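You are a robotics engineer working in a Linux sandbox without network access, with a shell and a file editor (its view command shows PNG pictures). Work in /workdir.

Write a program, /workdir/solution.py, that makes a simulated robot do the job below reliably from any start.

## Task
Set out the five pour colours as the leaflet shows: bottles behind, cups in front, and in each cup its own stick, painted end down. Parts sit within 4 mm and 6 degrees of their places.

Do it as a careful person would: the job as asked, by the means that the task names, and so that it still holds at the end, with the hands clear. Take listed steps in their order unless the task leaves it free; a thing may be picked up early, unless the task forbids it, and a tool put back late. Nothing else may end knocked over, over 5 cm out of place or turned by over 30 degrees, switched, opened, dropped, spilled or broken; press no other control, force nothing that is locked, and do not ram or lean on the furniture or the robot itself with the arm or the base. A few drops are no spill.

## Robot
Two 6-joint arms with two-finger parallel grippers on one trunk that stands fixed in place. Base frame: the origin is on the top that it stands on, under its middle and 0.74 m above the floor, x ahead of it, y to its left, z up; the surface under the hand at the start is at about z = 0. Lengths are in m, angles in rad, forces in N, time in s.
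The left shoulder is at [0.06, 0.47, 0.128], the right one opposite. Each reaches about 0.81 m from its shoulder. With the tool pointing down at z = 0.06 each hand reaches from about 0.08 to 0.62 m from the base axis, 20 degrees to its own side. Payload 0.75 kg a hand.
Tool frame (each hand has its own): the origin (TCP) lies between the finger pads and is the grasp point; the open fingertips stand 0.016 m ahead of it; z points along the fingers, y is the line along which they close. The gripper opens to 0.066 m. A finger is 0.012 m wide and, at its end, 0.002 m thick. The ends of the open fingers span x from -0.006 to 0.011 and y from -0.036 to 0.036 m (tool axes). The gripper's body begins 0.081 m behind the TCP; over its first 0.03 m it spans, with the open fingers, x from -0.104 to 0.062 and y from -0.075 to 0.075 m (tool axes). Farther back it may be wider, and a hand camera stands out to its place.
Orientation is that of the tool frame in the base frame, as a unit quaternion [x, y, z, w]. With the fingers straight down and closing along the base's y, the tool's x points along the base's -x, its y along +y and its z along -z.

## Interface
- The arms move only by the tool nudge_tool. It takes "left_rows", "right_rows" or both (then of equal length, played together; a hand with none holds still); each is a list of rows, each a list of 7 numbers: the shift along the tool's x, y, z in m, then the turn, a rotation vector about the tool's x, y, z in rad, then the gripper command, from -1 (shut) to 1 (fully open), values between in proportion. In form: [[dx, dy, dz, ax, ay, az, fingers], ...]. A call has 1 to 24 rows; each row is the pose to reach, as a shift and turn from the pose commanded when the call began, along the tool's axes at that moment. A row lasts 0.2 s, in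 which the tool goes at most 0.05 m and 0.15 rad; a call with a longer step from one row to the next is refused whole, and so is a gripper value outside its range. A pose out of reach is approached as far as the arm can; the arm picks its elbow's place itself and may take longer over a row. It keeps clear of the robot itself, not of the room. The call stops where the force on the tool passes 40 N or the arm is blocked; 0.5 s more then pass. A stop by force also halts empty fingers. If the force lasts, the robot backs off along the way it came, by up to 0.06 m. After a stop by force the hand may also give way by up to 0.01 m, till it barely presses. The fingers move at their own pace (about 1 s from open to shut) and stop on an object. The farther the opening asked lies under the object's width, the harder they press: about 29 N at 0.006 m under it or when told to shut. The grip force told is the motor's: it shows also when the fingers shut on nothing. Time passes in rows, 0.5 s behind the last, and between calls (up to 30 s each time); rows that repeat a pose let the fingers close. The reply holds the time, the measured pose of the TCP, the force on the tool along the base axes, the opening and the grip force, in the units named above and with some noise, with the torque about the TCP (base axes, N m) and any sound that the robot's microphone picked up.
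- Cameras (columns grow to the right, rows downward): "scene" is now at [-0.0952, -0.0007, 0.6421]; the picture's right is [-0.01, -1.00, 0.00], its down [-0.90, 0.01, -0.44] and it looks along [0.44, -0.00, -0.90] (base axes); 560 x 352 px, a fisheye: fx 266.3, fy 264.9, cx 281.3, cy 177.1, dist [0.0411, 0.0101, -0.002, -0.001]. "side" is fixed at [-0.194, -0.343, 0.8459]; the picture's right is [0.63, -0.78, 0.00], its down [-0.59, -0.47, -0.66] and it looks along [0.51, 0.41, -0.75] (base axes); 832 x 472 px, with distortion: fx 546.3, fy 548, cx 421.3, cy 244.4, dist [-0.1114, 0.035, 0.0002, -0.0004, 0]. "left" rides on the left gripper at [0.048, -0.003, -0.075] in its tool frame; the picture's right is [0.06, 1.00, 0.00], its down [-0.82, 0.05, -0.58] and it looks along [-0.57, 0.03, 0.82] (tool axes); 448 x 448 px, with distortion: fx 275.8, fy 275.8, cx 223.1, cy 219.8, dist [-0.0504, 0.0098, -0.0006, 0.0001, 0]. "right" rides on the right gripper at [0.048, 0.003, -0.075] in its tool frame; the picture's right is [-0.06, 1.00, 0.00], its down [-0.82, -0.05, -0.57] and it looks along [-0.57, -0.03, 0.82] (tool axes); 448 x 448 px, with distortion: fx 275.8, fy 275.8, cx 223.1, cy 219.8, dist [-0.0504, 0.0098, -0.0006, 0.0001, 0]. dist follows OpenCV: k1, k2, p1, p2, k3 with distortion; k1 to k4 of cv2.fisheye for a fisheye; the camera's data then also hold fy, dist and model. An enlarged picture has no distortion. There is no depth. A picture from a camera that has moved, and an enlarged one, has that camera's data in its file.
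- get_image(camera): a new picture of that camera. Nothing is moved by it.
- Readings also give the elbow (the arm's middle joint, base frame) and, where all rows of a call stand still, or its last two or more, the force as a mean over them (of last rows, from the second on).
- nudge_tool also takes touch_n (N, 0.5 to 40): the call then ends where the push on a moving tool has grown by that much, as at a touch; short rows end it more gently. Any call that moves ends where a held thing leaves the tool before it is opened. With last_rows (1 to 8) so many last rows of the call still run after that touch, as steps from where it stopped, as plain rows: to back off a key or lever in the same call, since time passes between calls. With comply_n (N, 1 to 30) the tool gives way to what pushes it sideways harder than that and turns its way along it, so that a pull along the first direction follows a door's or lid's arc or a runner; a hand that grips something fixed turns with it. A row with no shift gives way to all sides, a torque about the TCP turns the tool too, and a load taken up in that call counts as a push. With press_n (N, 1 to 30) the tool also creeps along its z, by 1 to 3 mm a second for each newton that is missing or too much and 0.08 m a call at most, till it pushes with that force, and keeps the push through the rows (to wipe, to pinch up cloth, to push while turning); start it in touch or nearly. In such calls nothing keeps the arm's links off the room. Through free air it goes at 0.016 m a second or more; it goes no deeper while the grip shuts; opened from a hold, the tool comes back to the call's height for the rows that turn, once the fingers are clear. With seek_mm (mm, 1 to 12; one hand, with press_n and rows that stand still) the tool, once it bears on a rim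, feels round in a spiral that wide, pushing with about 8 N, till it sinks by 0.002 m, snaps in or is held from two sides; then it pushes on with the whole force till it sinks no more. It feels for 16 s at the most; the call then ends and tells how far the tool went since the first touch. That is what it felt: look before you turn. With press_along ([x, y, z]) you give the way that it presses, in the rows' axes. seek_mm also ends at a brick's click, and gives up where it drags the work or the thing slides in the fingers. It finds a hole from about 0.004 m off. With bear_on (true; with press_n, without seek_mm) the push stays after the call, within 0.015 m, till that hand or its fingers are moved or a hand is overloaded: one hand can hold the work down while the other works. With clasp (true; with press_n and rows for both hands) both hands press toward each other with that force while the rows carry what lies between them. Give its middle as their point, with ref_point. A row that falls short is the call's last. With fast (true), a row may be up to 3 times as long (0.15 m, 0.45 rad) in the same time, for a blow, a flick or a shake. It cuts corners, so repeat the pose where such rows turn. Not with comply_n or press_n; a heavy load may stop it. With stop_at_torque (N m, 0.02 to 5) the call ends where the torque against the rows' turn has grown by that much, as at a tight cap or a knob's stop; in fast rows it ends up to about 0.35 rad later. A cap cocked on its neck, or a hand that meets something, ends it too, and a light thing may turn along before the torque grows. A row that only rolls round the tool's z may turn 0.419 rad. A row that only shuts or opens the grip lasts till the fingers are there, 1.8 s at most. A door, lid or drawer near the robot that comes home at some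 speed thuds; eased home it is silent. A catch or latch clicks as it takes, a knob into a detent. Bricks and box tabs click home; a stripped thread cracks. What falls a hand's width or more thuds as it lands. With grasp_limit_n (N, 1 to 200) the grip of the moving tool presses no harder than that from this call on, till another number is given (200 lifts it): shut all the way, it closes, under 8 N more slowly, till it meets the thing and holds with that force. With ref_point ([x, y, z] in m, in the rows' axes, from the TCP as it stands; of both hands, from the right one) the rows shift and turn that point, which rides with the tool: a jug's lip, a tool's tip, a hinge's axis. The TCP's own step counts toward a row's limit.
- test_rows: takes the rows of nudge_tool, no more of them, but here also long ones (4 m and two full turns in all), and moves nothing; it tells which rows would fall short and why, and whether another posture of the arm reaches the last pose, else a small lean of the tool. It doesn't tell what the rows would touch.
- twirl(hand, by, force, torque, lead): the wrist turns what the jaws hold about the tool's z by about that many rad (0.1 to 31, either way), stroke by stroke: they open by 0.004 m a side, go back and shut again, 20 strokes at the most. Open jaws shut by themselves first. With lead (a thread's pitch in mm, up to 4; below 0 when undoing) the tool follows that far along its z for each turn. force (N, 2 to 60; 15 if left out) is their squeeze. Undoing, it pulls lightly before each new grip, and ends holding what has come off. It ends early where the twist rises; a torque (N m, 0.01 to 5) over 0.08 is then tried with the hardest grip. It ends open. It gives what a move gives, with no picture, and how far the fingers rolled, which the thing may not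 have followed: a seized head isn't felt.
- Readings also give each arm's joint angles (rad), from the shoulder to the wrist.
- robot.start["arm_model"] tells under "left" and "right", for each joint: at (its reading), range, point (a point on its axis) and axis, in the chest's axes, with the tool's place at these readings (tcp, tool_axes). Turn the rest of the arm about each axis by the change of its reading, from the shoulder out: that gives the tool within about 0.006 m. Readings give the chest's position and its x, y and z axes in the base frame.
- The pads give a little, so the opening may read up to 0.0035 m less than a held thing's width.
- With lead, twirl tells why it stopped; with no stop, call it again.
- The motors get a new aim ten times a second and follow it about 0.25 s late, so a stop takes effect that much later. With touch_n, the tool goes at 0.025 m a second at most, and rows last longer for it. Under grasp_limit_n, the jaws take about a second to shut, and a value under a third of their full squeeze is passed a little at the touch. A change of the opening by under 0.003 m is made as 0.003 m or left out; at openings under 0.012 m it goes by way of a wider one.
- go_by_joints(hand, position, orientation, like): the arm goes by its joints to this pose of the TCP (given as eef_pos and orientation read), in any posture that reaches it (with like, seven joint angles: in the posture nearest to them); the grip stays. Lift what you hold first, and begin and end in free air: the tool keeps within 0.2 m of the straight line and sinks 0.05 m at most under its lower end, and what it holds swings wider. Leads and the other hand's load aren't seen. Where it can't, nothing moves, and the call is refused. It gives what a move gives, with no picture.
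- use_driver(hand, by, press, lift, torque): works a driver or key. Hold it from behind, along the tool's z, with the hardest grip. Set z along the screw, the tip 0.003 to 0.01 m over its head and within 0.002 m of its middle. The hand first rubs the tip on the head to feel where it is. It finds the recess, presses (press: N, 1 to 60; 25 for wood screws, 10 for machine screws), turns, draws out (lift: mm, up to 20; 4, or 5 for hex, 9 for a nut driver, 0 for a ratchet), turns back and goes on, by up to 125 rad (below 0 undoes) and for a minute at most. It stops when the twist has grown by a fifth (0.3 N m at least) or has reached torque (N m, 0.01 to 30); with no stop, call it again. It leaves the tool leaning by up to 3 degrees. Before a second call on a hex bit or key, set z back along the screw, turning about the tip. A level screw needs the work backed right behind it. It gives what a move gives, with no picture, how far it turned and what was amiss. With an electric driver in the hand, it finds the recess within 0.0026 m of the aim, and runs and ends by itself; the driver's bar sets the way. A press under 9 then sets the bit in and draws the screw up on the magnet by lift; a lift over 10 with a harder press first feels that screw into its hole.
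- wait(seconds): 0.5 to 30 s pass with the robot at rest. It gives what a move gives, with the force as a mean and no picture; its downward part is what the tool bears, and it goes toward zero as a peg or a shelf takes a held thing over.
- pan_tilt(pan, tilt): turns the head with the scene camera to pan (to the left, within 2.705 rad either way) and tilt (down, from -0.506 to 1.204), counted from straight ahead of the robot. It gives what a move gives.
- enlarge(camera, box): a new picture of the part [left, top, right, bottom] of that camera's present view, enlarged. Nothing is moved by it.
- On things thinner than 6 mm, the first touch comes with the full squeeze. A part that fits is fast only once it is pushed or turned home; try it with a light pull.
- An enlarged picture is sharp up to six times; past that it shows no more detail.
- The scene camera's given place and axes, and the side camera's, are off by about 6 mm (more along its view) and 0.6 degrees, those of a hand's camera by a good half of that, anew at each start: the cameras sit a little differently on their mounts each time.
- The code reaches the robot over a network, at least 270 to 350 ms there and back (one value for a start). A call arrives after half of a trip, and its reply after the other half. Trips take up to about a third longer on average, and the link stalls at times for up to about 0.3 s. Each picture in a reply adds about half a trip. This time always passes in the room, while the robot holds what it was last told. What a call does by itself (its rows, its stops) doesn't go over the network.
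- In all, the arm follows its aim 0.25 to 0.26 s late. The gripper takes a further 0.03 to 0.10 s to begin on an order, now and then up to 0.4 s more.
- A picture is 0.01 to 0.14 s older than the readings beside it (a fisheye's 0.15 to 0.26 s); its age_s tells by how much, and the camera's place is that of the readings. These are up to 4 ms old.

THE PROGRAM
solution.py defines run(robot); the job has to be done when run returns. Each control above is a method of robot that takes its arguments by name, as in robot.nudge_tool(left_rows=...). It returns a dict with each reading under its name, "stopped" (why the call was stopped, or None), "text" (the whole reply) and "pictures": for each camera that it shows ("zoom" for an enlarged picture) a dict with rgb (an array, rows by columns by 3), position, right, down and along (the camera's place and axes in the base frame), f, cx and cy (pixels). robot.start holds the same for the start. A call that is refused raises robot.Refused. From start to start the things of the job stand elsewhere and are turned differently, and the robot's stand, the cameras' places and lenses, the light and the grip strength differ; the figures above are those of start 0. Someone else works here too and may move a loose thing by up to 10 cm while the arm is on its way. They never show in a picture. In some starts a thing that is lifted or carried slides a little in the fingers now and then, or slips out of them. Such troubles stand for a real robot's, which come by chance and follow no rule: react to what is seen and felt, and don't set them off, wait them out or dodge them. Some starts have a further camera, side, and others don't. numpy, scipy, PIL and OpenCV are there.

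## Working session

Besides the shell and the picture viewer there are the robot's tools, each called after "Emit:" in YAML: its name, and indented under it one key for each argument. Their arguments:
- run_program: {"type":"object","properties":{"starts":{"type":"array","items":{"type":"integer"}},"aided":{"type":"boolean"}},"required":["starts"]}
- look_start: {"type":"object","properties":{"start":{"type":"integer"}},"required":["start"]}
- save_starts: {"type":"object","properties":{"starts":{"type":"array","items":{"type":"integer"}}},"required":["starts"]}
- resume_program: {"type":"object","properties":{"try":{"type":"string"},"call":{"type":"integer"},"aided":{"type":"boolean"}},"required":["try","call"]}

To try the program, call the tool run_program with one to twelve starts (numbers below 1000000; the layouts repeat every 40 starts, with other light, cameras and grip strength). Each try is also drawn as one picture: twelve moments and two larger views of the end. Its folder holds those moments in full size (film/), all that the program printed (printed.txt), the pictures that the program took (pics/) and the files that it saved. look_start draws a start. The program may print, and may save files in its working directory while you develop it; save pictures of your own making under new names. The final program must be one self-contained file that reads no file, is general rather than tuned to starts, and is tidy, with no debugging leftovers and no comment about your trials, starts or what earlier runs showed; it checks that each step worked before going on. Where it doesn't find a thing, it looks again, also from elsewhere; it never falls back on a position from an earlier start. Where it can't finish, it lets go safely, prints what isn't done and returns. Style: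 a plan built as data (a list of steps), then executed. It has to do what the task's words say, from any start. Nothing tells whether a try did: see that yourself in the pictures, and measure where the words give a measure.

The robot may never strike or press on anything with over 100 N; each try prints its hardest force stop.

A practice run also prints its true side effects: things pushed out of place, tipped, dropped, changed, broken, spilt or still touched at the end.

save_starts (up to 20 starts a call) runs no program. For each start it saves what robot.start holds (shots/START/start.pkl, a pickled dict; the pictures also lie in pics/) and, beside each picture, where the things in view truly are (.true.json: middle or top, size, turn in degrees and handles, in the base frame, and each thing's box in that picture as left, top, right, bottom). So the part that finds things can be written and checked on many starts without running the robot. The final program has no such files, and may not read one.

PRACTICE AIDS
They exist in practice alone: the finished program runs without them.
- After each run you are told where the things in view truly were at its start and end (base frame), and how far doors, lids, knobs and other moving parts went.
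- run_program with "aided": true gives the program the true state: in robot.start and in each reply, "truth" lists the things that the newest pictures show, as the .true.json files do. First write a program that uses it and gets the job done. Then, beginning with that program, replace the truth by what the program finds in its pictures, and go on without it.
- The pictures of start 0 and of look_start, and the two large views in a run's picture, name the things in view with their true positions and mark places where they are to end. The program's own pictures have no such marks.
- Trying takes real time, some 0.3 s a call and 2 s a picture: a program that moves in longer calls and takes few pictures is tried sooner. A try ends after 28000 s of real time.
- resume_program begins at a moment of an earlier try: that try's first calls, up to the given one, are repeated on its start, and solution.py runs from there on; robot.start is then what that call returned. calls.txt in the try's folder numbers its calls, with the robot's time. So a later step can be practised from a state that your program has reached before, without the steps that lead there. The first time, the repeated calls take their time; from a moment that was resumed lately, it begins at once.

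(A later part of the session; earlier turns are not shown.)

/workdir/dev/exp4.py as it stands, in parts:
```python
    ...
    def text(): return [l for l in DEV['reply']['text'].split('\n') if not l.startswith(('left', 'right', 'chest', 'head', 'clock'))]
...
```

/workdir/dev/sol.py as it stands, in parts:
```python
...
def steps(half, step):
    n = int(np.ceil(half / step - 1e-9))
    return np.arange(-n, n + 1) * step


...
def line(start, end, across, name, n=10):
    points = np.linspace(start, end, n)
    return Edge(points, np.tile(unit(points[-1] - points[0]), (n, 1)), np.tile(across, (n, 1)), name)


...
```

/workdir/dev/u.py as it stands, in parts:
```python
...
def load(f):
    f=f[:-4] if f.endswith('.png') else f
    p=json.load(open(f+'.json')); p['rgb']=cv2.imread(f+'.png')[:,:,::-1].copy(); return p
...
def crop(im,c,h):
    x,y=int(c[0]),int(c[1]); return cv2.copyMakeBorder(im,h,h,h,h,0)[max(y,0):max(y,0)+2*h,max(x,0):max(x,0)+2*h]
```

```bash
cd /workdir; python3 - <<'E'
import json,glob
for f in sorted(glob.glob('shots/0/pics/*.true.json'))[:1]:
    d=json.load(open(f)); print(f); print(json.dumps(d)[:3500])
E
```

```text
shots/0/pics/000_left.true.json
{"time_s": 0.0, "things": [{"name": "sealed copper bottle", "centre": [0.284, -0.233, 0.052], "size": [0.033, 0.033, 0.104], "yaw": -112.0, "tilt": 0, "foot_top_z": [0.0, 0.104]}, {"name": "copper class cup", "centre": [0.501, 0.435, 0.035], "size": [0.056, 0.056, 0.07], "yaw": -107.0, "tilt": 0, "foot_top_z": [0.0, 0.07]}, {"name": "copper tipped stick", "centre": [0.455, -0.083, 0.063], "size": [0.014, 0.002, 0.114], "yaw": -90.0, "tilt": 3, "foot_top_z": [0.006, 0.12]}, {"name": "sealed teal bottle", "centre": [0.524, -0.19, 0.052], "size": [0.033, 0.033, 0.104], "yaw": 28.0, "tilt": 0, "foot_top_z":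 [0.0, 0.104]}, {"name": "teal class cup", "centre": [0.432, 0.546, 0.035], "size": [0.056, 0.056, 0.07], "yaw": -37.0, "tilt": 0, "foot_top_z": [0.0, 0.07], "box": [70, 140, 152, 218]}, {"name": "teal tipped stick", "centre": [0.455, 0.037, 0.063], "size": [0.014, 0.002, 0.114], "yaw": -90.0, "tilt": 3, "foot_top_z": [0.006, 0.12]}, {"name": "sealed violet bottle", "centre": [0.384, -0.104, 0.052], "size": [0.033, 0.033, 0.104], "yaw": -51.0, "tilt": 0, "foot_top_z": [0.0, 0.104]}, {"name": "violet class cup", "centre": [0.41, 0.367, 0.035], "size": [0.056, 0.056, 0.07], "yaw": 60.0, "tilt": 0, "foot_top_z": [0.0, 0.07]}, {"name": "violet tipped stick", "centre": [0.455, -0.123, 0.063], "size": [0.014, 0.002, 0.114], "yaw": -90.0, "tilt": 3, "foot_top_z": [0.006, 0.12]}, {"name": "sealed berry bottle", "centre": [0.174, -0.129, 0.052], "size": [0.033, 0.033, 0.104], "yaw": -60.0, "tilt": 0, "foot_top_z": [0.0, 0.104]}, {"name": "berry class cup", "centre": [0.157, 0.315, 0.035], "size": [0.056, 0.056, 0.07], "yaw": 13.0, "tilt": 0, "foot_top_z": [0.0, 0.07]}, {"name": "berry tipped stick", "centre": [0.455, 0.002, 0.063], "size": [0.014, 0.002, 0.114], "yaw": -90.0, "tilt": 3, "foot_top_z": [0.006, 0.12]}, {"name": "sealed gold bottle", "centre": [0.433, -0.174, 0.052], "size": [0.033, 0.033, 0.104], "yaw": 82.0, "tilt": 0, "foot_top_z": [0.0, 0.104]}, {"name": "gold class cup", "centre": [0.233, 0.575, 0.035], "size": [0.056, 0.056, 0.07], "yaw": 170.0, "tilt": 0, "foot_top_z": [0.0, 0.07]}, {"name": "gold tipped stick", "centre": [0.455, -0.043, 0.063], "size": [0.014, 0.002, 0.114], "yaw": -90.0, "tilt": 3, "foot_top_z": [0.006, 0.12]}, {"name": "kitchen roll", "centre": [0.72, 0.7, 0.115], "size": [0.112, 0.112, 0.23], "yaw": -70.0, "tilt": 0, "foot_top_z": [0.0, 0.23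], "box": [205, 327, 308, 454]}]}
```

```bash
cd /workdir; sed -n 25,60p solution.py; sed -n 1575,1640p solution.py; sed -n 1815,1850p solution.py; sed -n 1955,1985p solution.py; grep -n "def askew" -A14 solution.py
```

```text
    "gold": Paint([(38, 6, 0.57), (28, 7, 0.86)], (1, 2)),
}
WOOD_HUE = 36

# The tray: x to the back, y to the left, origin on the table under its middle.
PITCH, BOARD_TOP, BOARD_HALF = 0.08, 0.012, (0.067, 0.205)
Ring = namedtuple("Ring", "x inner outer top")
RINGS = {"bottle": Ring(0.036, 0.0185, 0.0218, 0.040), "cup": Ring(-0.036, 0.0251, 0.0285, 0.034)}

# The things: origin at the foot, z along the axis; a stick's x is the normal of its face.
BOTTLE_R, BOTTLE_H, BOTTLE_HEEL, SHOULDER = 0.016, 0.104, 0.002, 0.0793
LABEL_FROM, LABEL_TO, CAP_R, CAP_FROM = 0.0105, 0.0507, 0.013, 0.0842
CUP_FOOT_R, CUP_TOP_R, CUP_RIM_R, CUP_BEAD, CUP_H, CUP_PAINT = 0.020, 0.028, 0.0295, 0.0011, 0.0693, 0.052
STICK_L, STICK_W, STICK_T, STICK_PAINT = 0.114, 0.014, 0.002, 0.062
PAINT_LEVELS = {"bottle": (0.008, 0.065), "cup": (0.028,), "stick": (0.03, 0.045)}
STICK_FOOT_Z, STICK_REST, STICK_LEAN = 0.0044, np.array([0, 0.0214, CUP_H]), np.radians(26)
RACK_TOP, RACK_FLOOR, RACK_HALF = 0.030, 0.006, (0.022, 0.105)

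# The gripper, in tool axes: the middle of a pad, and the corners that the hand's camera sees of an open finger.
FULL_OPEN, PAD_X = 0.066, 0.003
FINGER_CORNERS = [(0.0083, 0.033, 0.017), (-0.0018, 0.033, 0.017), (0.0109, 0.045, -0.001), (-0.0137, 0.036, -0.019)]
FINGER_SLICES = [0.017, 0.007, -0.005, -0.019, -0.037, -0.058, -0.08]
GRIPPER_BOXES = [((-0.023, -0.077, -0.105), (0.023, 0.077, -0.077)), ((-0.042, -0.026, -0.14), (0.029, 0.026, -0.083)),
                 ((-0.113, -0.026, -0.14), (-0.04, 0.026, -0.087)), ((0.022, -0.015, -0.093), (0.064, 0.015, -0.067))]

# The leaflet: origin in the middle of its foot edge. Its pictures show the five places from left to right,
# between the given spots (to the left, up the card).
CARD_HALF, CARD_LENGTH, CARD_LEAN = 0.21, 0.302, np.radians(29.5)
CARD_PLAN = ((-0.0742, 0.047), (-0.1962, 0.0885))
CARD_ROWS = [((-0.0885, 0.059), (-0.1835, 0.059)), ((-0.0885, 0.213), (-0.176, 0.2005)),
             ((0.0395, 0.221), (-0.0475, 0.208)), ((0.044, 0.076), (-0.042, 0.063))]

X, Y, Z = np.eye(3)


class Trouble(Exception):
            yield tools[i]


# ---------------------------------------------------------------- the job

Step = namedtuple("Step", "kind colour column")
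SETBACKS, ROUNDS = 5, 4
# A stick is let go just clear of the cup, and a little behind its place, as the head sees a held one too far back.
STICK_LET_GO = np.array([0.001, -0.0012, 0.0015])
# How far along the rim a stick may rest from its place: as aimed for, and at the most.
ASKEW_AIMED, ASKEW_ALLOWED = STICK_REST[1] * np.radians([3.5, 5.5])
LOOKOUTS = [(0.1, -0.2, 0), (0.22, -0.2, 0), (-0.1, -0.2, 0), (0, -0.5, 0),
            (0.1, 0.1, 0), (0.22, 0.1, 0), (-0.08, 0.05, 0), (0.1, 0.4, 0)]


def make_plan(scene):
    """Bottles, then cups, then sticks, each in an order that keeps the hands clear of those set out before."""
    plan = [Step("bottle", scene.order[column], column) for column in (2, 3, 1, 4, 0)]
    plan += [Step("cup", scene.order[column], column) for column in (4, 3, 2, 1, 0)]
    sticks = [Step("stick", colour, column) for column, colour in enumerate(scene.order)]
    places = {step: scene.things[step[:2]].T for step in sticks}
    sticks.sort(key=lambda step: 0 if places[step] is None else places[step][1, 3])
    return plan + sticks[-1:] + sticks[:-1]


class Job:
    def __init__(self, robot):
        self.robot = robot
        self.arms = [Arm(robot, side) for side in SHOULDERS]
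        self.head = Head(robot)
        self.scene = Scene(self.head)
        self.sought = []

    def other(self, arm):
        return self.arms[1 - self.arms.index(arm)]

    def holder(self, thing):
        return next((arm for arm in self.arms if arm.load is thing), None)

    def obstacles(self, arm):
        other = self.other(arm)
        return self.scene.solids() + other.solids() + (other.load.solids(other.T @ other.hold) if other.load else [])

    def arm_solids(self):
        return [solid for arm in self.arms for solid in arm.solids()]

    def goal_of(self, step):
        tray, socket = self.scene.tray, socket_centre("bottle" if step.kind == "bottle" else "cup", step.column)
        if step.kind != "stick":
            return Goal(tray @ pose(socket), Z * (RINGS[step.kind].top - BOARD_TOP + 0.008))
        if self.is_done(step._replace(kind="cup")):
            socket[:2] = apply(inv(tray), self.scene.things["cup", step.colour].T[:3, 3])[:2]
        return Goal(tray @ pose(socket + STICK_LET_GO) @ leaning_stick(), tray[:3, :3] @ [0, 0.012, 0.075])

    # ---- getting about

    def travel(self, arm, T, margin=0.022):
        stops = route(arm, T, self.obstacles(arm), margin)
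        arm.follow(np.concatenate([np.r_[joint_line(a, b, 0.03), [b]] for a, b in zip(stops, stops[1:])]))
        if norm(arm.miss(T)) > 0.015:
            raise Trouble(f"the {arm.side} arm has not got to where it was sent")

    def park(self, *arms):
        for arm in arms:
            T = pose(SHOULDERS[arm.side] * [0, 1.1, 0] + [0.25, 0, 0.28], DOWN)
            if norm(arm.miss(T)) > 0.05:
            if attempt and norm(arm.miss(above, foot)) < 0.004:
                break
            arm.glide(above)
        arm.settle(above, goal.way_in, 0.0018, foot)
        if not self.lower(arm, [shifted(T, goal.way_in / 2), T]) and lean_of(goal.T) < 0.8:
            raise Trouble(f"{thing} does not go down")
        if thing.kind == "stick":
            arm.settle(T, goal.way_in, 0.0013, foot)
        self.leave(arm)

    def straighten(self, stick, goal):
        """Takes a stick that rests askew in its cup by its top and moves it along the rim."""
        rim, foot = (self.scene.askew(stick, height) * self.scene.tray[:3, 0] for height in (CUP_H, STICK_FOOT_Z))
        # The foot is seen less well than the rest, so only half of its swing is believed.
        swung, to_rim = (foot - rim) / 2, goal.T[:3, 2] / goal.T[2, 2] * (CUP_H - STICK_FOOT_Z)
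        T = pose(goal.T[:3, 3] + rim + swung, swing(to_rim, to_rim - swung) @ goal.T[:3, :3])
        choice = cheapest(grips(self.arms, stick, T, STANDING["stick"], self.scene.solids(stick)))
        if choice.cost == np.inf:
            raise Trouble(f"no hand can get at {stick}")
        arm = choice.arm
        self.park(self.other(arm))
        self.approach(arm, T, choice)
        self.take(arm, stick, T, choice)
        tool = goal.T @ inv(arm.hold)
        arm.glide(shifted(arm.T, 0.004 * Z), shifted(tool, 0.004 * Z), tool)
        arm.settle(tool, Z, 0.0009)
        self.leave(arm)

    def put_aside(self, arm):
        """Frees the hand by lowering what it holds onto an open part of the table until it bears."""
        ways = [(False, 0)] * (arm.load.kind != "stick") + [(True, slope) for slope in (0, 0.3, -0.3, 0.7, -0.7, -1.3)]
        for spot in (spot for way in ways for spot in free_spots(arm.load, arm.T[:3, 3], self.scene.solids(), *way)):
            choice = self.leaving(arm, spot._replace(way_in=0.05 * Z))
            if choice.cost < np.inf:
                poses = shifted(spot.T @ choice.grasp, np.outer(np.linspace(0.05, 0, 6), Z))
                self.travel(arm, poses[0])
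        else:
            self.put_aside(arm)

    def is_placed(self, step):
        T, goal = self.scene.things[step[:2]].T, self.goal_of(step).T
        if T is None:
            return False
        shift, lean = (0.01, 0.2) if step.kind == "stick" else (0.005, 0.1)
        return norm(apply(T, 0.05 * Z) - apply(goal, 0.05 * Z)) < shift and norm(T[:3, 2] - goal[:3, 2]) < lean

    def is_done(self, step, askew=ASKEW_ALLOWED):
        if step.kind != "stick":
            return self.is_placed(step)
        stick = self.scene.things[step[:2]]
        return self.is_placed(step) and self.is_ready(step) and abs(self.scene.askew(stick)) < askew

    def is_ready(self, step):
        """Whether a stick's cup is in its place, or nothing else is in the place of a bottle or cup."""
        if step.kind == "stick":
            return self.is_done(step._replace(kind="cup"))
        thing = self.scene.things[step[:2]]
        body = apply(self.goal_of(step).T, thing.spheres()[:, :3])
        return distance(body, self.scene.loose_solids(thing)).min() > 0.002

    def advance(self, step):
        """Does the next thing that the step needs; tells whether the step is done, or has to wait for another."""
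        thing, goal, ready = self.scene.things[step[:2]], self.goal_of(step), self.is_ready(step)
        loaded = [arm for arm in self.arms if arm.load]
        if self.holder(thing) and ready:
            self.deliver(self.holder(thing), goal)
        elif loaded:
1286:    def askew(self, stick, height=CUP_H):
1287-        """How far behind the middle of its cup the stick is, at the rim or at another height."""
1288-        T = inv(pose(self.things["cup", stick.colour].T[:3, 3], self.tray[:3, :3])) @ stick.T
1289-        return T[0, 3] + T[0, 2] * (height - T[2, 3]) / T[2, 2]
1290-
1291-    def search_cups(self):
1292-        for stick, colour in itertools.product(self.lost(), PAINTS):
1293-            cup = self.things["cup", colour]
1294-            if stick.kind == "stick" and stick.T is None and cup.T is not None and lean_of(cup.T) < 0.2:
1295-                stick.T = self.measure_in_cup(stick, cup)
1296-
1297-    def absent(self, view, thing, hands):
1298-        """Whether the picture shows the thing's place clearly, but not the thing."""
1299-        mask = uncovered(view, self.loose_solids(thing) + hands, apply(thing.T, Z * 0.04))
1300-        overlap, in_sight = likeness(view, thing, thing.T, mask)
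```

```bash
cd /workdir; cat start0/pics/000_side.json | head -c 1500; echo; python3 - <<'E'
from PIL import Image
im=Image.open('start0/pics/000_side.png'); print(im.size)
im=Image.open('runs/030_start123/film.png'); print(im.size)
im.crop((200,740,480,900)).resize((1400,800),Image.LANCZOS).save('/tmp/f123.png')
E
ls pics | head
```

```text
{"position": [-0.194, -0.343, 0.8459], "right": [0.628, -0.7782, 0.0], "down": [-0.5851, -0.4721, -0.6594], "along": [0.5131, 0.414, -0.7518], "f": 546.3, "cx": 421.3, "cy": 244.4, "fy": 548.0, "dist": [-0.1114, 0.035, 0.0002, -0.0004, 0], "model": "radial", "age_s": 0.087}
(832, 472)
(1280, 1000)
```

View /workdir/start0/pics/000_side.png

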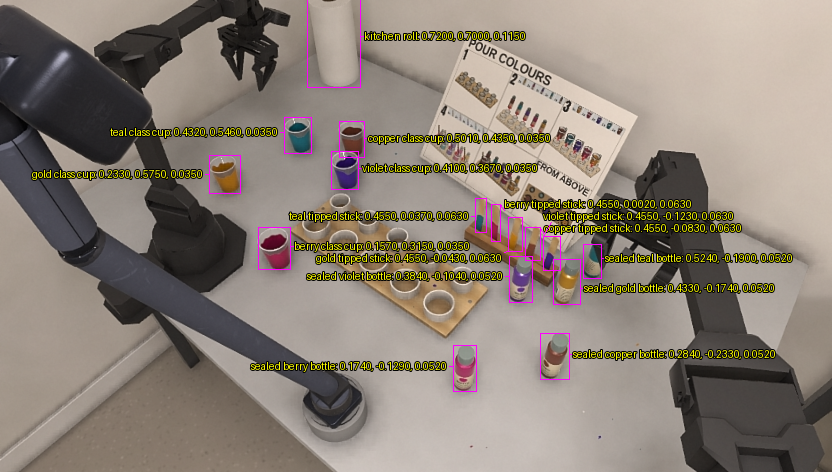

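View /tmp/f123.png

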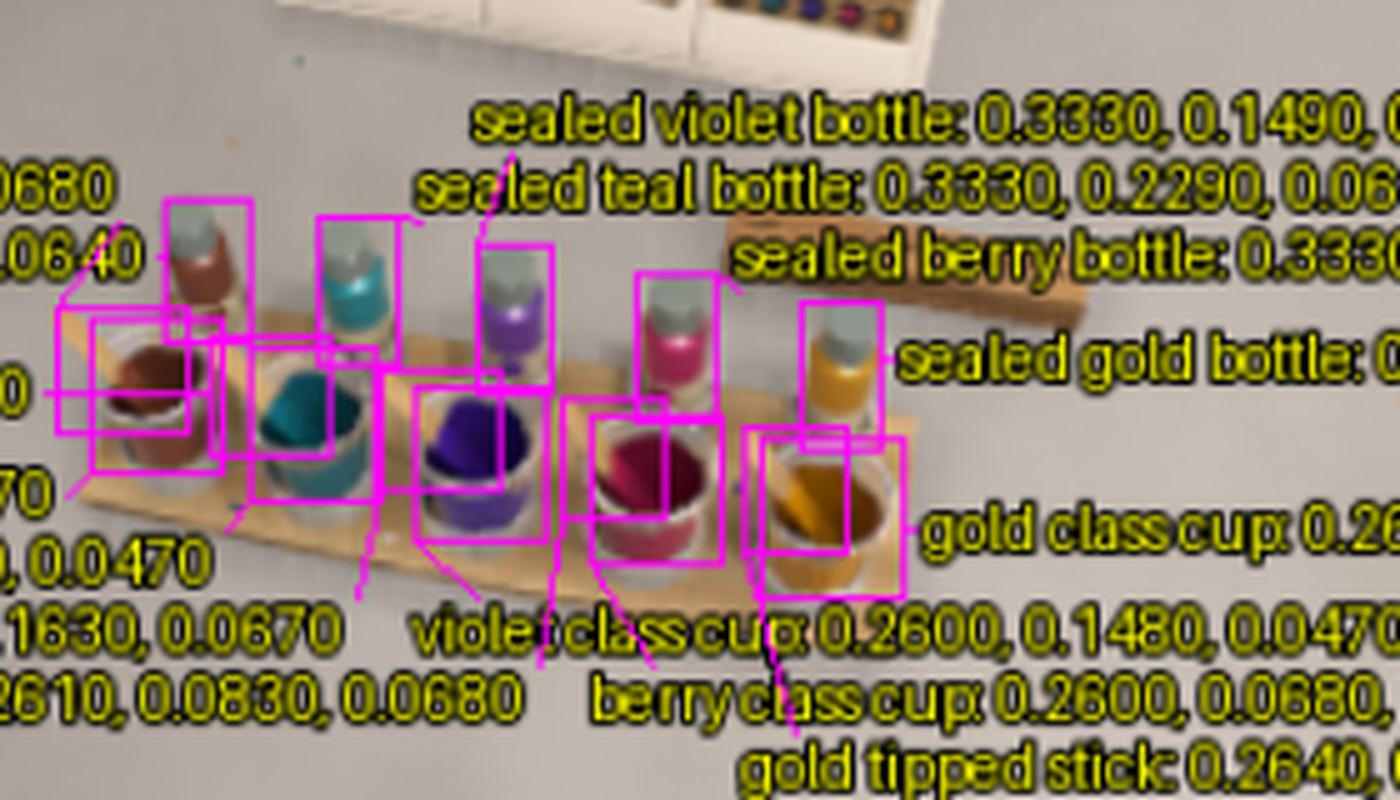

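```bash
cd /workdir; ls runs | sed 's/_start.*//' | uniq -c; for r in runs/00[1-7]_*; do echo $r $(ls $r/pics 2>/dev/null | grep -c png); done; head -30 runs/030_start112/calls.txt; ls runs/030_start112/pics | grep png | head -30
```

```text
      1 003
      1 004
      2 005
      6 006
      1 007
      1 008
      1 009
      1 010
      4 011
      2 012
      1 013
      4 014
      6 015
      2 016
     12 017
      1 018
      1 019
      8 020
      1 021
      8 022
      8 023
      6 024
      6 025
      1 026
     12 027
      6 028
      6 029
     12 030
runs/003_start0 13
runs/004_start0 18
runs/005_start0 116
runs/005_start3 116
runs/006_start41 10
runs/006_start42 10
runs/006_start44 10
runs/006_start45 10
runs/006_start47 10
runs/006_start49 10
runs/007_start0 10
1 0.9 s go_by_joints
2 4.8 s nudge_tool
3 5.8 s go_by_joints
4 9.8 s nudge_tool
5 11.3 s pan_tilt
6 11.6 s get_image
7 12.1 s enlarge
8 13.5 s enlarge
9 14.2 s get_image
10 14.6 s enlarge
11 16.1 s enlarge
12 16.7 s enlarge
13 17.1 s enlarge
14 17.6 s enlarge
15 21.9 s get_image
16 25.9 s nudge_tool
17 28.8 s nudge_tool
18 29.1 s get_image
19 33.4 s nudge_tool
20 36.6 s nudge_tool
21 39.6 s nudge_tool
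22 39.9 s get_image
23 44.4 s nudge_tool
24 48.3 s nudge_tool
25 52.1 s nudge_tool
26 55.9 s nudge_tool
27 56.2 s get_image
28 60.4 s nudge_tool
29 63.8 s nudge_tool
30 67.2 s nudge_tool
000_left.png
000_right.png
000_scene.png
000_side.png
008_scene.png
009_zoom.png
010_zoom.png
011_scene.png
012_zoom.png
013_zoom.png
014_zoom.png
015_zoom.png
016_zoom.png
017_left.png
022_left.png
027_left.png
034_left.png
040_left.png
047_left.png
052_right.png
056_right.png
060_right.png
066_right.png
070_right.png
074_right.png
078_scene.png
083_scene.png
084_left.png
088_left.png
094_left.png
```

```bash
cd /workdir; python3 - <<'E'
from PIL import Image, ImageDraw
import glob
fs=sorted(glob.glob('runs/003_start0/pics/*.png'))+sorted(glob.glob('runs/004_start0/pics/*.png'))
W=200
im=Image.new('RGB',(W*7,W*((len(fs)+6)//7)))
for i,f in enumerate(fs):
    p=Image.open(f).convert('RGB'); p.thumbnail((W,W)); im.paste(p,((i%7)*W,(i//7)*W))
    ImageDraw.Draw(im).text(((i%7)*W+2,(i//7)*W+2),f[5:8]+' '+f.split('/')[-1],fill=(255,0,0))
im.save('/tmp/m.png')
E
```

```text
(no output)
```

View /tmp/m.png

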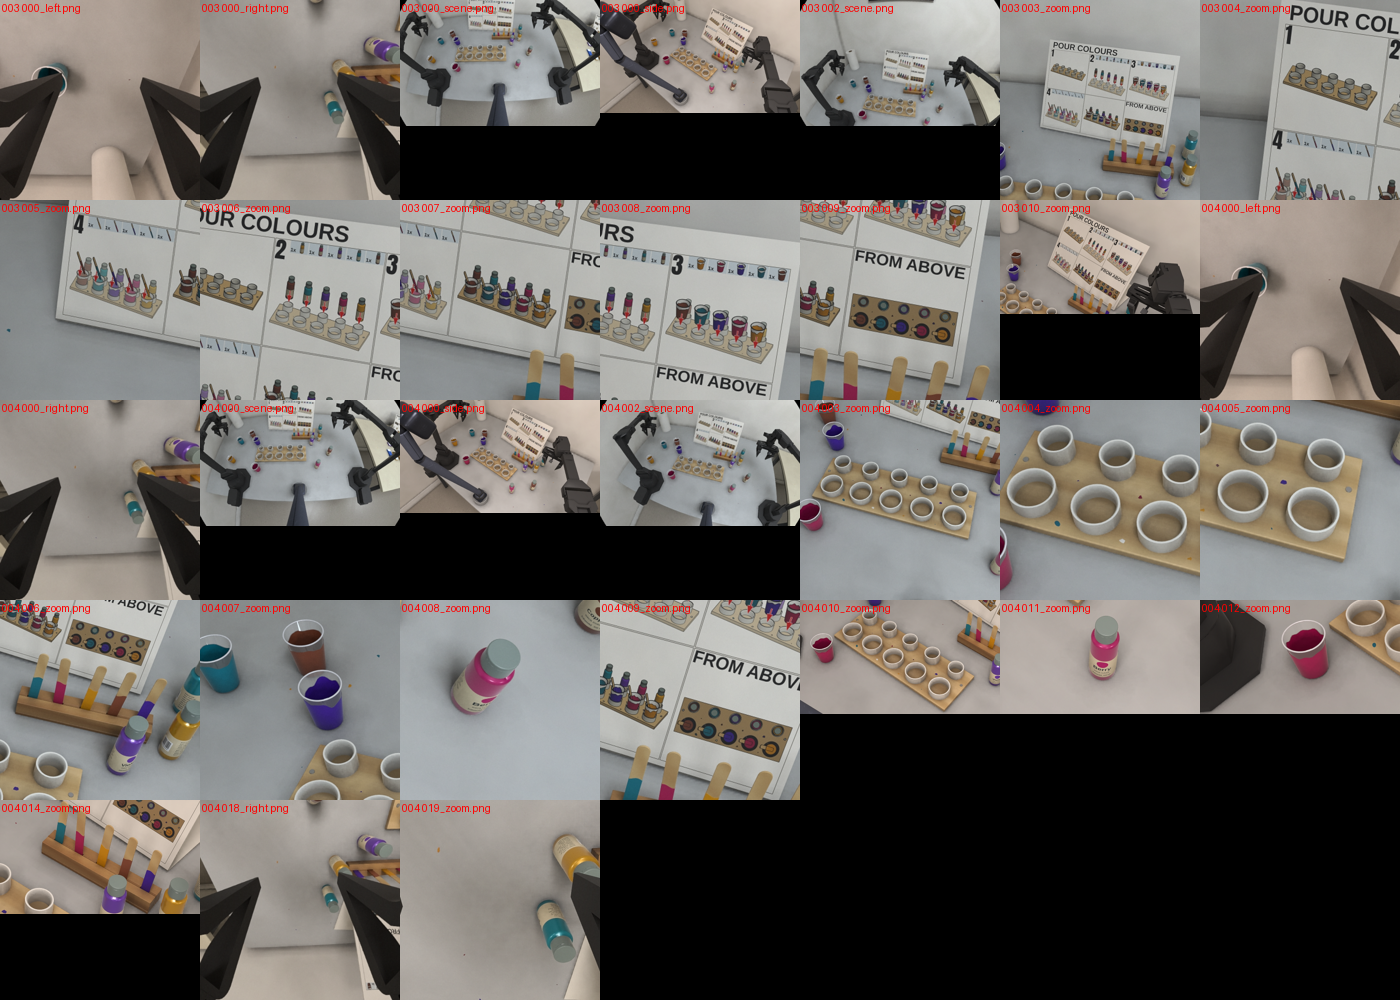

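```bash
cd /workdir; python3 - <<'E'
from PIL import Image
a=Image.open('runs/003_start0/pics/009_zoom.png'); print(a.size)
a.crop((110,230,470,440)).resize((1440,840),Image.BICUBIC).save('/tmp/above.png')
b=Image.open('runs/003_start0/pics/005_zoom.png').crop((160,10,500,360)).resize((700,720),Image.BICUBIC)
c=Image.open('runs/003_start0/pics/007_zoom.png').crop((130,100,470,400)).resize((816,720),Image.BICUBIC)
m=Image.new('RGB',(1516,720)); m.paste(b,(0,0)); m.paste(c,(700,0)); m.save('/tmp/steps.png')
E
```

```text
(560, 560)
```

View /tmp/above.png

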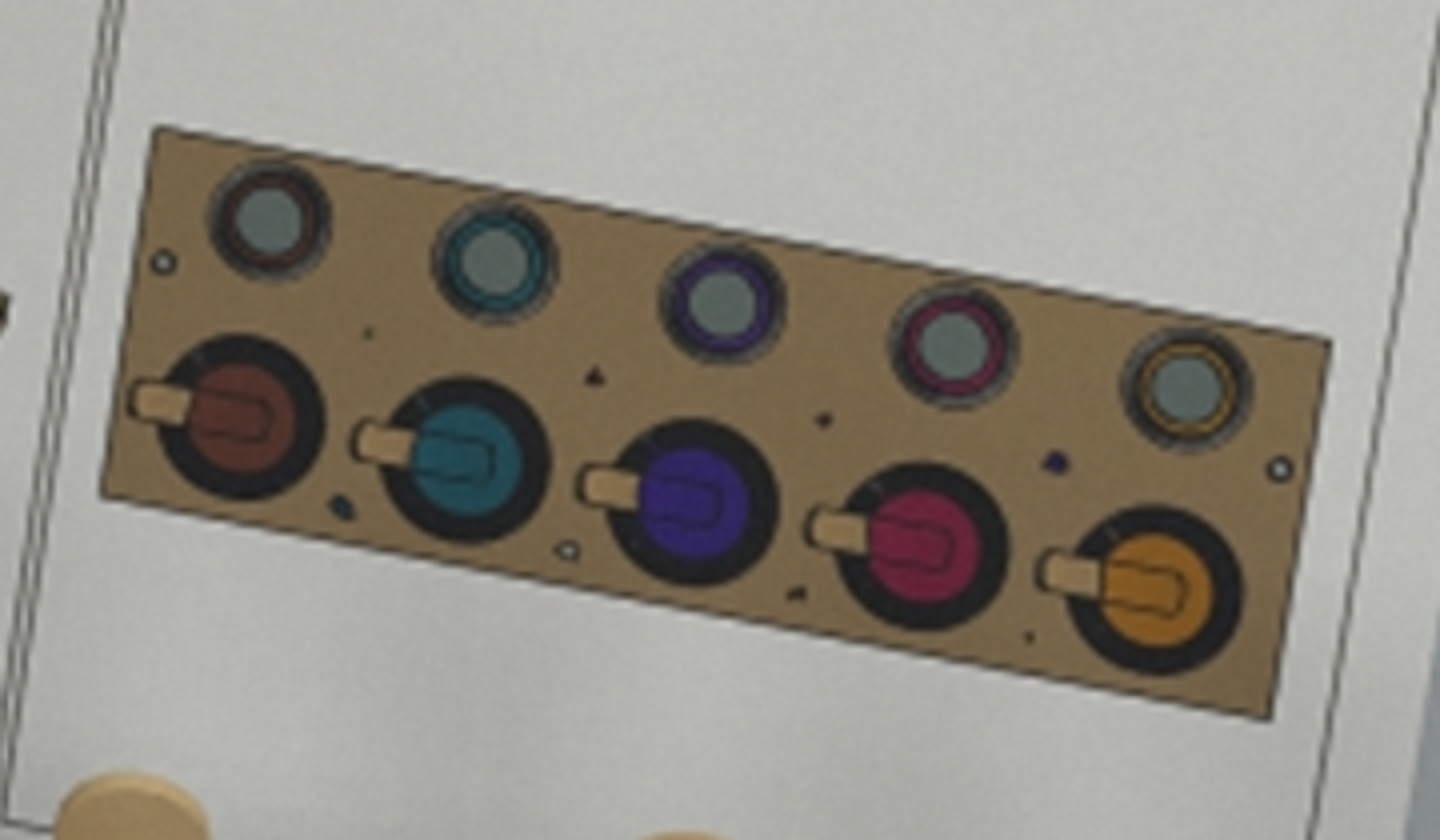

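View /tmp/steps.png

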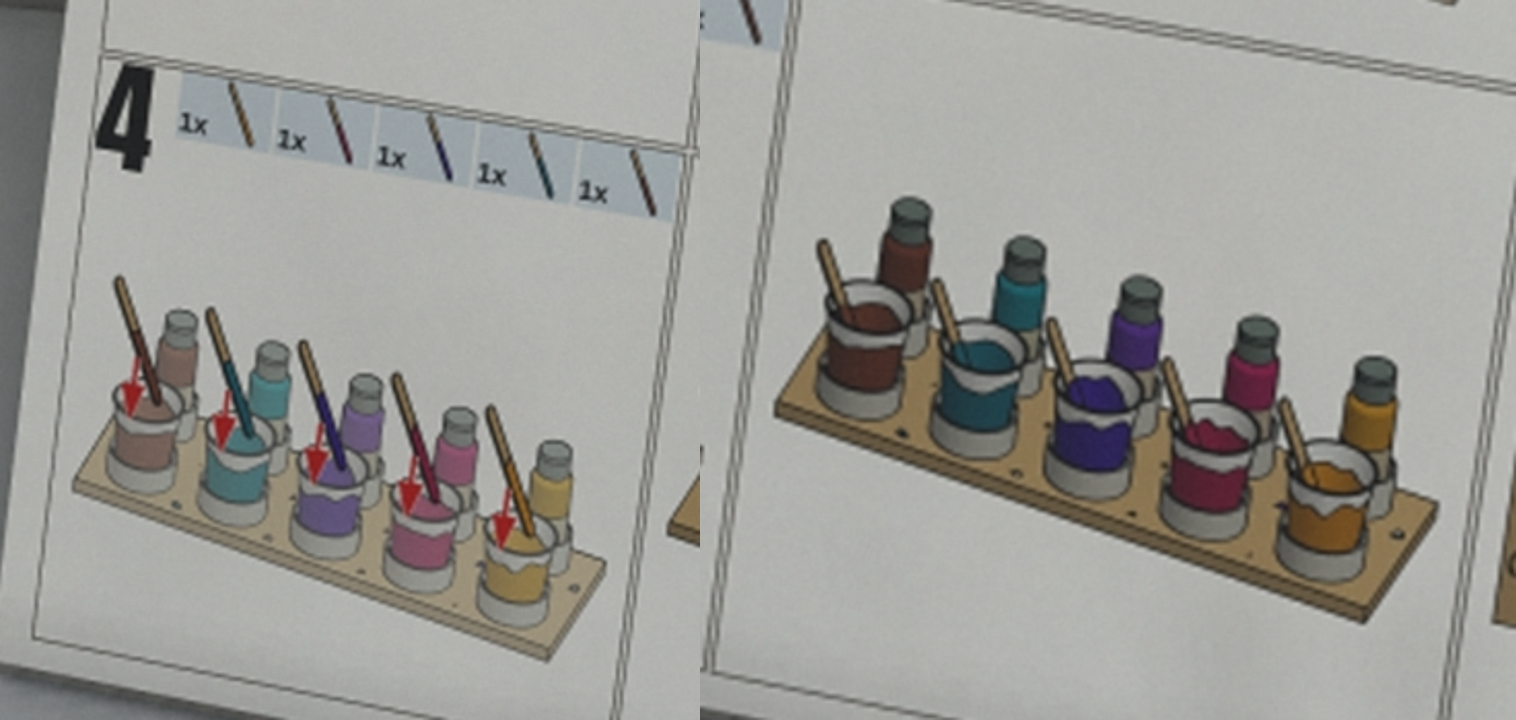

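```bash
cd /workdir; python3 - <<'E'
import numpy as np, cv2
from PIL import Image
img=np.array(Image.open('/tmp/above.png').convert('RGB'))
src=np.array([(269,219),(495,261),(723,303),(954,345),(1187,389),(240,417),(465,459),(692,502),(922,546),(1154,590)],float)
S=10 # px per mm
dst=np.array([(80*i,0) for i in range(5)]+[(80*i,72) for i in range(5)],float)*S+[500,400]
H,_=cv2.findHomography(src,dst)
print(np.round(cv2.perspectiveTransform(src[None],H)[0]-dst,1).T)
R=cv2.warpPerspective(img,H,(4300,1600),flags=cv2.INTER_CUBIC)
cups=[R[1120-350:1120+350,500+800*i-480:500+800*i+350].astype(float) for i in range(5)]
m=np.mean(cups,0)
g=m.mean(2)
prof=g[320:380].mean(0)
for y in range(0,830,5): print((480-y)/10, int(prof[y]), end=' | ')
print()
for col in (120,450):
    p=g[:,col-20:col+20].mean(1); a=np.argmin(p[250:320])+250; b=np.argmin(p[380:450])+380; print(col,(350-a)/10,(350-b)/10)
out=np.clip(m*1.8,0,255).astype(np.uint8).copy()
for mm in range(-30,50,10): cv2.line(out,(480-mm*10,600),(480-mm*10,700),(255,0,0),1); cv2.putText(out,str(mm),(480-mm*10+2,690),0,0.6,(255,0,0),1)
Image.fromarray(out).save('/tmp/rect.png')
E
```

```text
[[-0.2  0.5 -0.4  0.2 -0.1  0.1  0.2 -0.7  0.5 -0.1]
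 [-0.2  0.7  0.3 -2.   1.3  1.3 -1.  -1.1  0.4  0.5]]
48.0 115 | 47.5 116 | 47.0 114 | 46.5 110 | 46.0 104 | 45.5 100 | 45.0 97 | 44.5 96 | 44.0 95 | 43.5 95 | 43.0 95 | 42.5 92 | 42.0 86 | 41.5 78 | 41.0 69 | 40.5 60 | 40.0 53 | 39.5 49 | 39.0 51 | 38.5 58 | 38.0 68 | 37.5 80 | 37.0 92 | 36.5 103 | 36.0 110 | 35.5 113 | 35.0 113 | 34.5 112 | 34.0 110 | 33.5 108 | 33.0 107 | 32.5 107 | 32.0 107 | 31.5 106 | 31.0 106 | 30.5 106 | 30.0 105 | 29.5 105 | 29.0 105 | 28.5 105 | 28.0 105 | 27.5 105 | 27.0 105 | 26.5 105 | 26.0 105 | 25.5 105 | 25.0 104 | 24.5 104 | 24.0 104 | 23.5 104 | 23.0 105 | 22.5 105 | 22.0 105 | 21.5 105 | 21.0 102 | 20.5 96 | 20.0 87 | 19.5 77 | 19.0 67 | 18.5 58 | 18.0 53 | 17.5 52 | 17.0 54 | 16.5 58 | 16.0 61 | 15.5 65 | 15.0 67 | 14.5 67 | 14.0 67 | 13.5 67 | 13.0 67 | 12.5 67 | 12.0 67 | 11.5 67 | 11.0 67 | 10.5 67 | 10.0 66 | 9.5 66 | 9.0 66 | 8.5 66 | 8.0 66 | 7.5 66 | 7.0 66 | 6.5 66 | 6.0 66 | 5.5 66 | 5.0 66 | 4.5 66 | 4.0 65 | 3.5 65 | 3.0 65 | 2.5 65 | 2.0 65 | 1.5 65 | 1.0 65 | 0.5 64 | 0.0 64 | -0.5 64 | -1.0 64 | -1.5 64 | -2.0 64 | -2.5 64 | -3.0 64 | -3.5 64 | -4.0 64 | -4.5 64 | -5.0 64 | -5.5 64 | -6.0 64 | -6.5 63 | -7.0 62 | -7.5 60 | -8.0 57 | -8.5 54 | -9.0 51 | -9.5 51 | -10.0 51 | -10.5 53 | -11.0 56 | -11.5 59 | -12.0 62 | -12.5 64 | -13.0 65 | -13.5 66 | -14.0 66 | -14.5 65 | -15.0 65 | -15.5 65 | -16.0 66 | -16.5 66 | -17.0 65 | -17.5 64 | -18.0 61 | -18.5 57 | -19.0 52 | -19.5 47 | -20.0 43 | -20.5 39 | -21.0 36 | -21.5 35 | -22.0 34 | -22.5 34 | -23.0 34 | -23.5 35 | -24.0 35 | -24.5 35 | -25.0 34 | -25.5 34 | -26.0 34 | -26.5 33 | -27.0 31 | -27.5 31 | -28.0 33 | -28.5 36 | -29.0 43 | -29.5 52 | -30.0 63 | -30.5 74 | -31.0 84 | -31.5 92 | -32.0 97 | -32.5 99 | -33.0 100 | -33.5 99 | -34.0 98 | -34.5 97 | 
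120 6.5 -6.6
450 7.0 -7.3
```

View /tmp/rect.png

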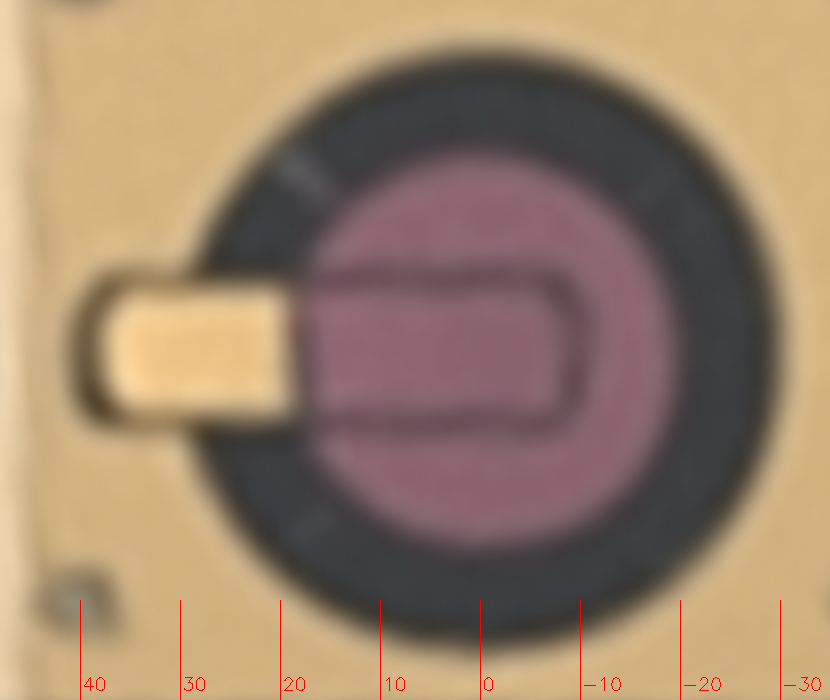

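```bash
cd /workdir
cp -r dev/src dev/src_030; cp solution.py dev/solution_030.py; wc -l dev/src/*; sed -n 1225,1310p solution.py
```

```text
   172 dev/src/10_base.py
   250 dev/src/20_view.py
   215 dev/src/30_shapes.py
    87 dev/src/40_kinematics.py
   190 dev/src/50_arm.py
   389 dev/src/60_finding.py
   260 dev/src/70_planning.py
   505 dev/src/80_job.py
  2068 total
        for match in matches:
            if match.score > bar and is_open(match):
                match.thing.T = match.T
        return [match for match in matches if is_open(match)]

    def sweep(self):
        return [self.head.zoom([0.33, y, 0.03], 0.29) for y in (0.45, 0.1, -0.25)]

    def refit(self, view, thing, T):
        """Fits the thing's outline, moving it only as far as the way it rests allows."""
        frame = pose(T[:3, 3])
        if not self.at_rest(thing, T):
            frame, spread = T @ pose(0.05 * Z), [0.005] * 3 + [0.2, 0.2, 0.1 if thing.kind == "stick" else 0.001]
        elif lean_of(T) > 0.8:
            spread = [0.005, 0.005, 0.0003, 0.005, 0.005, 0.15]
        elif thing.kind == "stick":
            spread = [0.004, 0.004, 0.001, 0.06, 0.02, 0.02]
        else:
            spread = [0.005, 0.005, 0.0015] + [0.008] * 3
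        solids = self.solids(thing)[3:] + thing.own_blockers(T)
        return fit_outline(view, thing.outline, T, frame, spread, solids, (5, 3, 2, 1.5))

    def measure(self, view, thing, T, reach):
        """The thing's pose, if the picture shows it within reach of T."""
        solids, middle = self.solids(thing)[3:], pose(Z * 0.07)
        if self.at_rest(thing, T):
            searches = [(grid(steps(reach, 0.001), steps(reach, 0.001), [0], [0], [0], [0]), 0.6)]
        else:
            searches = [(grid(*[steps(size, size / 5)] * 3, *[steps(10 * size, 5 * size)] * 2, [0]), 150 * size)
                        for size in (reach, reach / 2, reach / 4)]
        for moves, span in searches:
            swings = middle @ pose(R=Rotation.from_rotvec(moves[:, 3:]).as_matrix()) @ inv(middle)
            T = snap(view, thing.outline, shifted(T @ swings, moves[:, :3]), solids + thing.own_blockers(T), span)
        fit = self.refit(view, thing, T)
        mask = uncovered(view, self.loose_solids(thing), fit.T[:3, 3])
        agrees = likeness(view, thing, fit.T, mask)[0] > 0.15 and bareness(view, thing, fit.T, mask) > 0.3
        return fit.T if fit.share > 0.35 and agrees else None

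    def in_cup(self, stick):
        cup = self.things["cup", stick.colour].T
        return stick.kind == "stick" and cup is not None and norm((stick.T - cup)[:2, 3]) < CUP_FOOT_R

    def measure_in_cup(self, stick, cup=None):
        """The stick's pose, if the head sees it lean on the rim of that cup or its own; the left is tried first."""
        cup = cup or self.things["cup", stick.colour]
        view = self.head.zoom(apply(cup.T, Z * 0.07), 0.2)
        rim = fit_outline(view, cup.outline, cup.T, cup.T, [0.002] * 3 + [0.001] * 3, tray_solids(self.tray))
        foot, solids, fits = pose(rim.T[:3, 3], self.tray[:3, :3]), cup.solids()[:1], []
        heading, aside, lean = grid(steps(0.21, 0.03), steps(0.06, 0.03), STICK_LEAN + 0.03 + steps(0.06, 0.02)).T
        tipped = pose(STICK_REST, about(Y, aside)) @ pose(-STICK_REST)
        guesses = pose(R=about(Z, heading)) @ tipped @ leaning_stick(lean)
        for sector in np.radians([0, *np.outer(np.arange(20, 181, 20), [1, -1]).ravel()]):
            T = snap(view, stick.outline, foot @ pose(R=about(Z, sector)) @ guesses, solids, 1)
            fit = fit_outline(view, stick.outline, T, T, [0.002] * 3 + [0.02, 0.02, 0.1], solids)
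            painted = cup.colour == stick.colour or likeness(view, stick, fit.T, silhouettes(view, solids))[0] > 0.2
            if fit.share > 0.6 and painted and bareness(view, stick, fit.T) > 0.7:
                fits.append(fit)
                if not sector:
                    break
        return shifted(max(fits, key=lambda fit: fit.share).T, (cup.T - rim.T)[:3, 3]) if fits else None

    def askew(self, stick, height=CUP_H):
        """How far behind the middle of its cup the stick is, at the rim or at another height."""
        T = inv(pose(self.things["cup", stick.colour].T[:3, 3], self.tray[:3, :3])) @ stick.T
        return T[0, 3] + T[0, 2] * (height - T[2, 3]) / T[2, 2]

    def search_cups(self):
        for stick, colour in itertools.product(self.lost(), PAINTS):
            cup = self.things["cup", colour]
            if stick.kind == "stick" and stick.T is None and cup.T is not None and lean_of(cup.T) < 0.2:
                stick.T = self.measure_in_cup(stick, cup)

    def absent(self, view, thing, hands):
        """Whether the picture shows the thing's place clearly, but not the thing."""
        mask = uncovered(view, self.loose_solids(thing) + hands, apply(thing.T, Z * 0.04))
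        overlap, in_sight = likeness(view, thing, thing.T, mask)
        return in_sight > 0.6 and overlap < 0.2

    def review(self, hands):
        """Looks whether everything is still where it was; gives the things that are not, found anew or lost."""
        wide, moved = self.head.look(), []
        for thing in self.things.values():
            if thing.T is not None and not self.in_cup(thing) and self.absent(wide, thing, hands):
                view = self.head.zoom(apply(thing.T, Z * 0.04), 0.19)
                if self.absent(view, thing, hands):
                    thing.T = None
```

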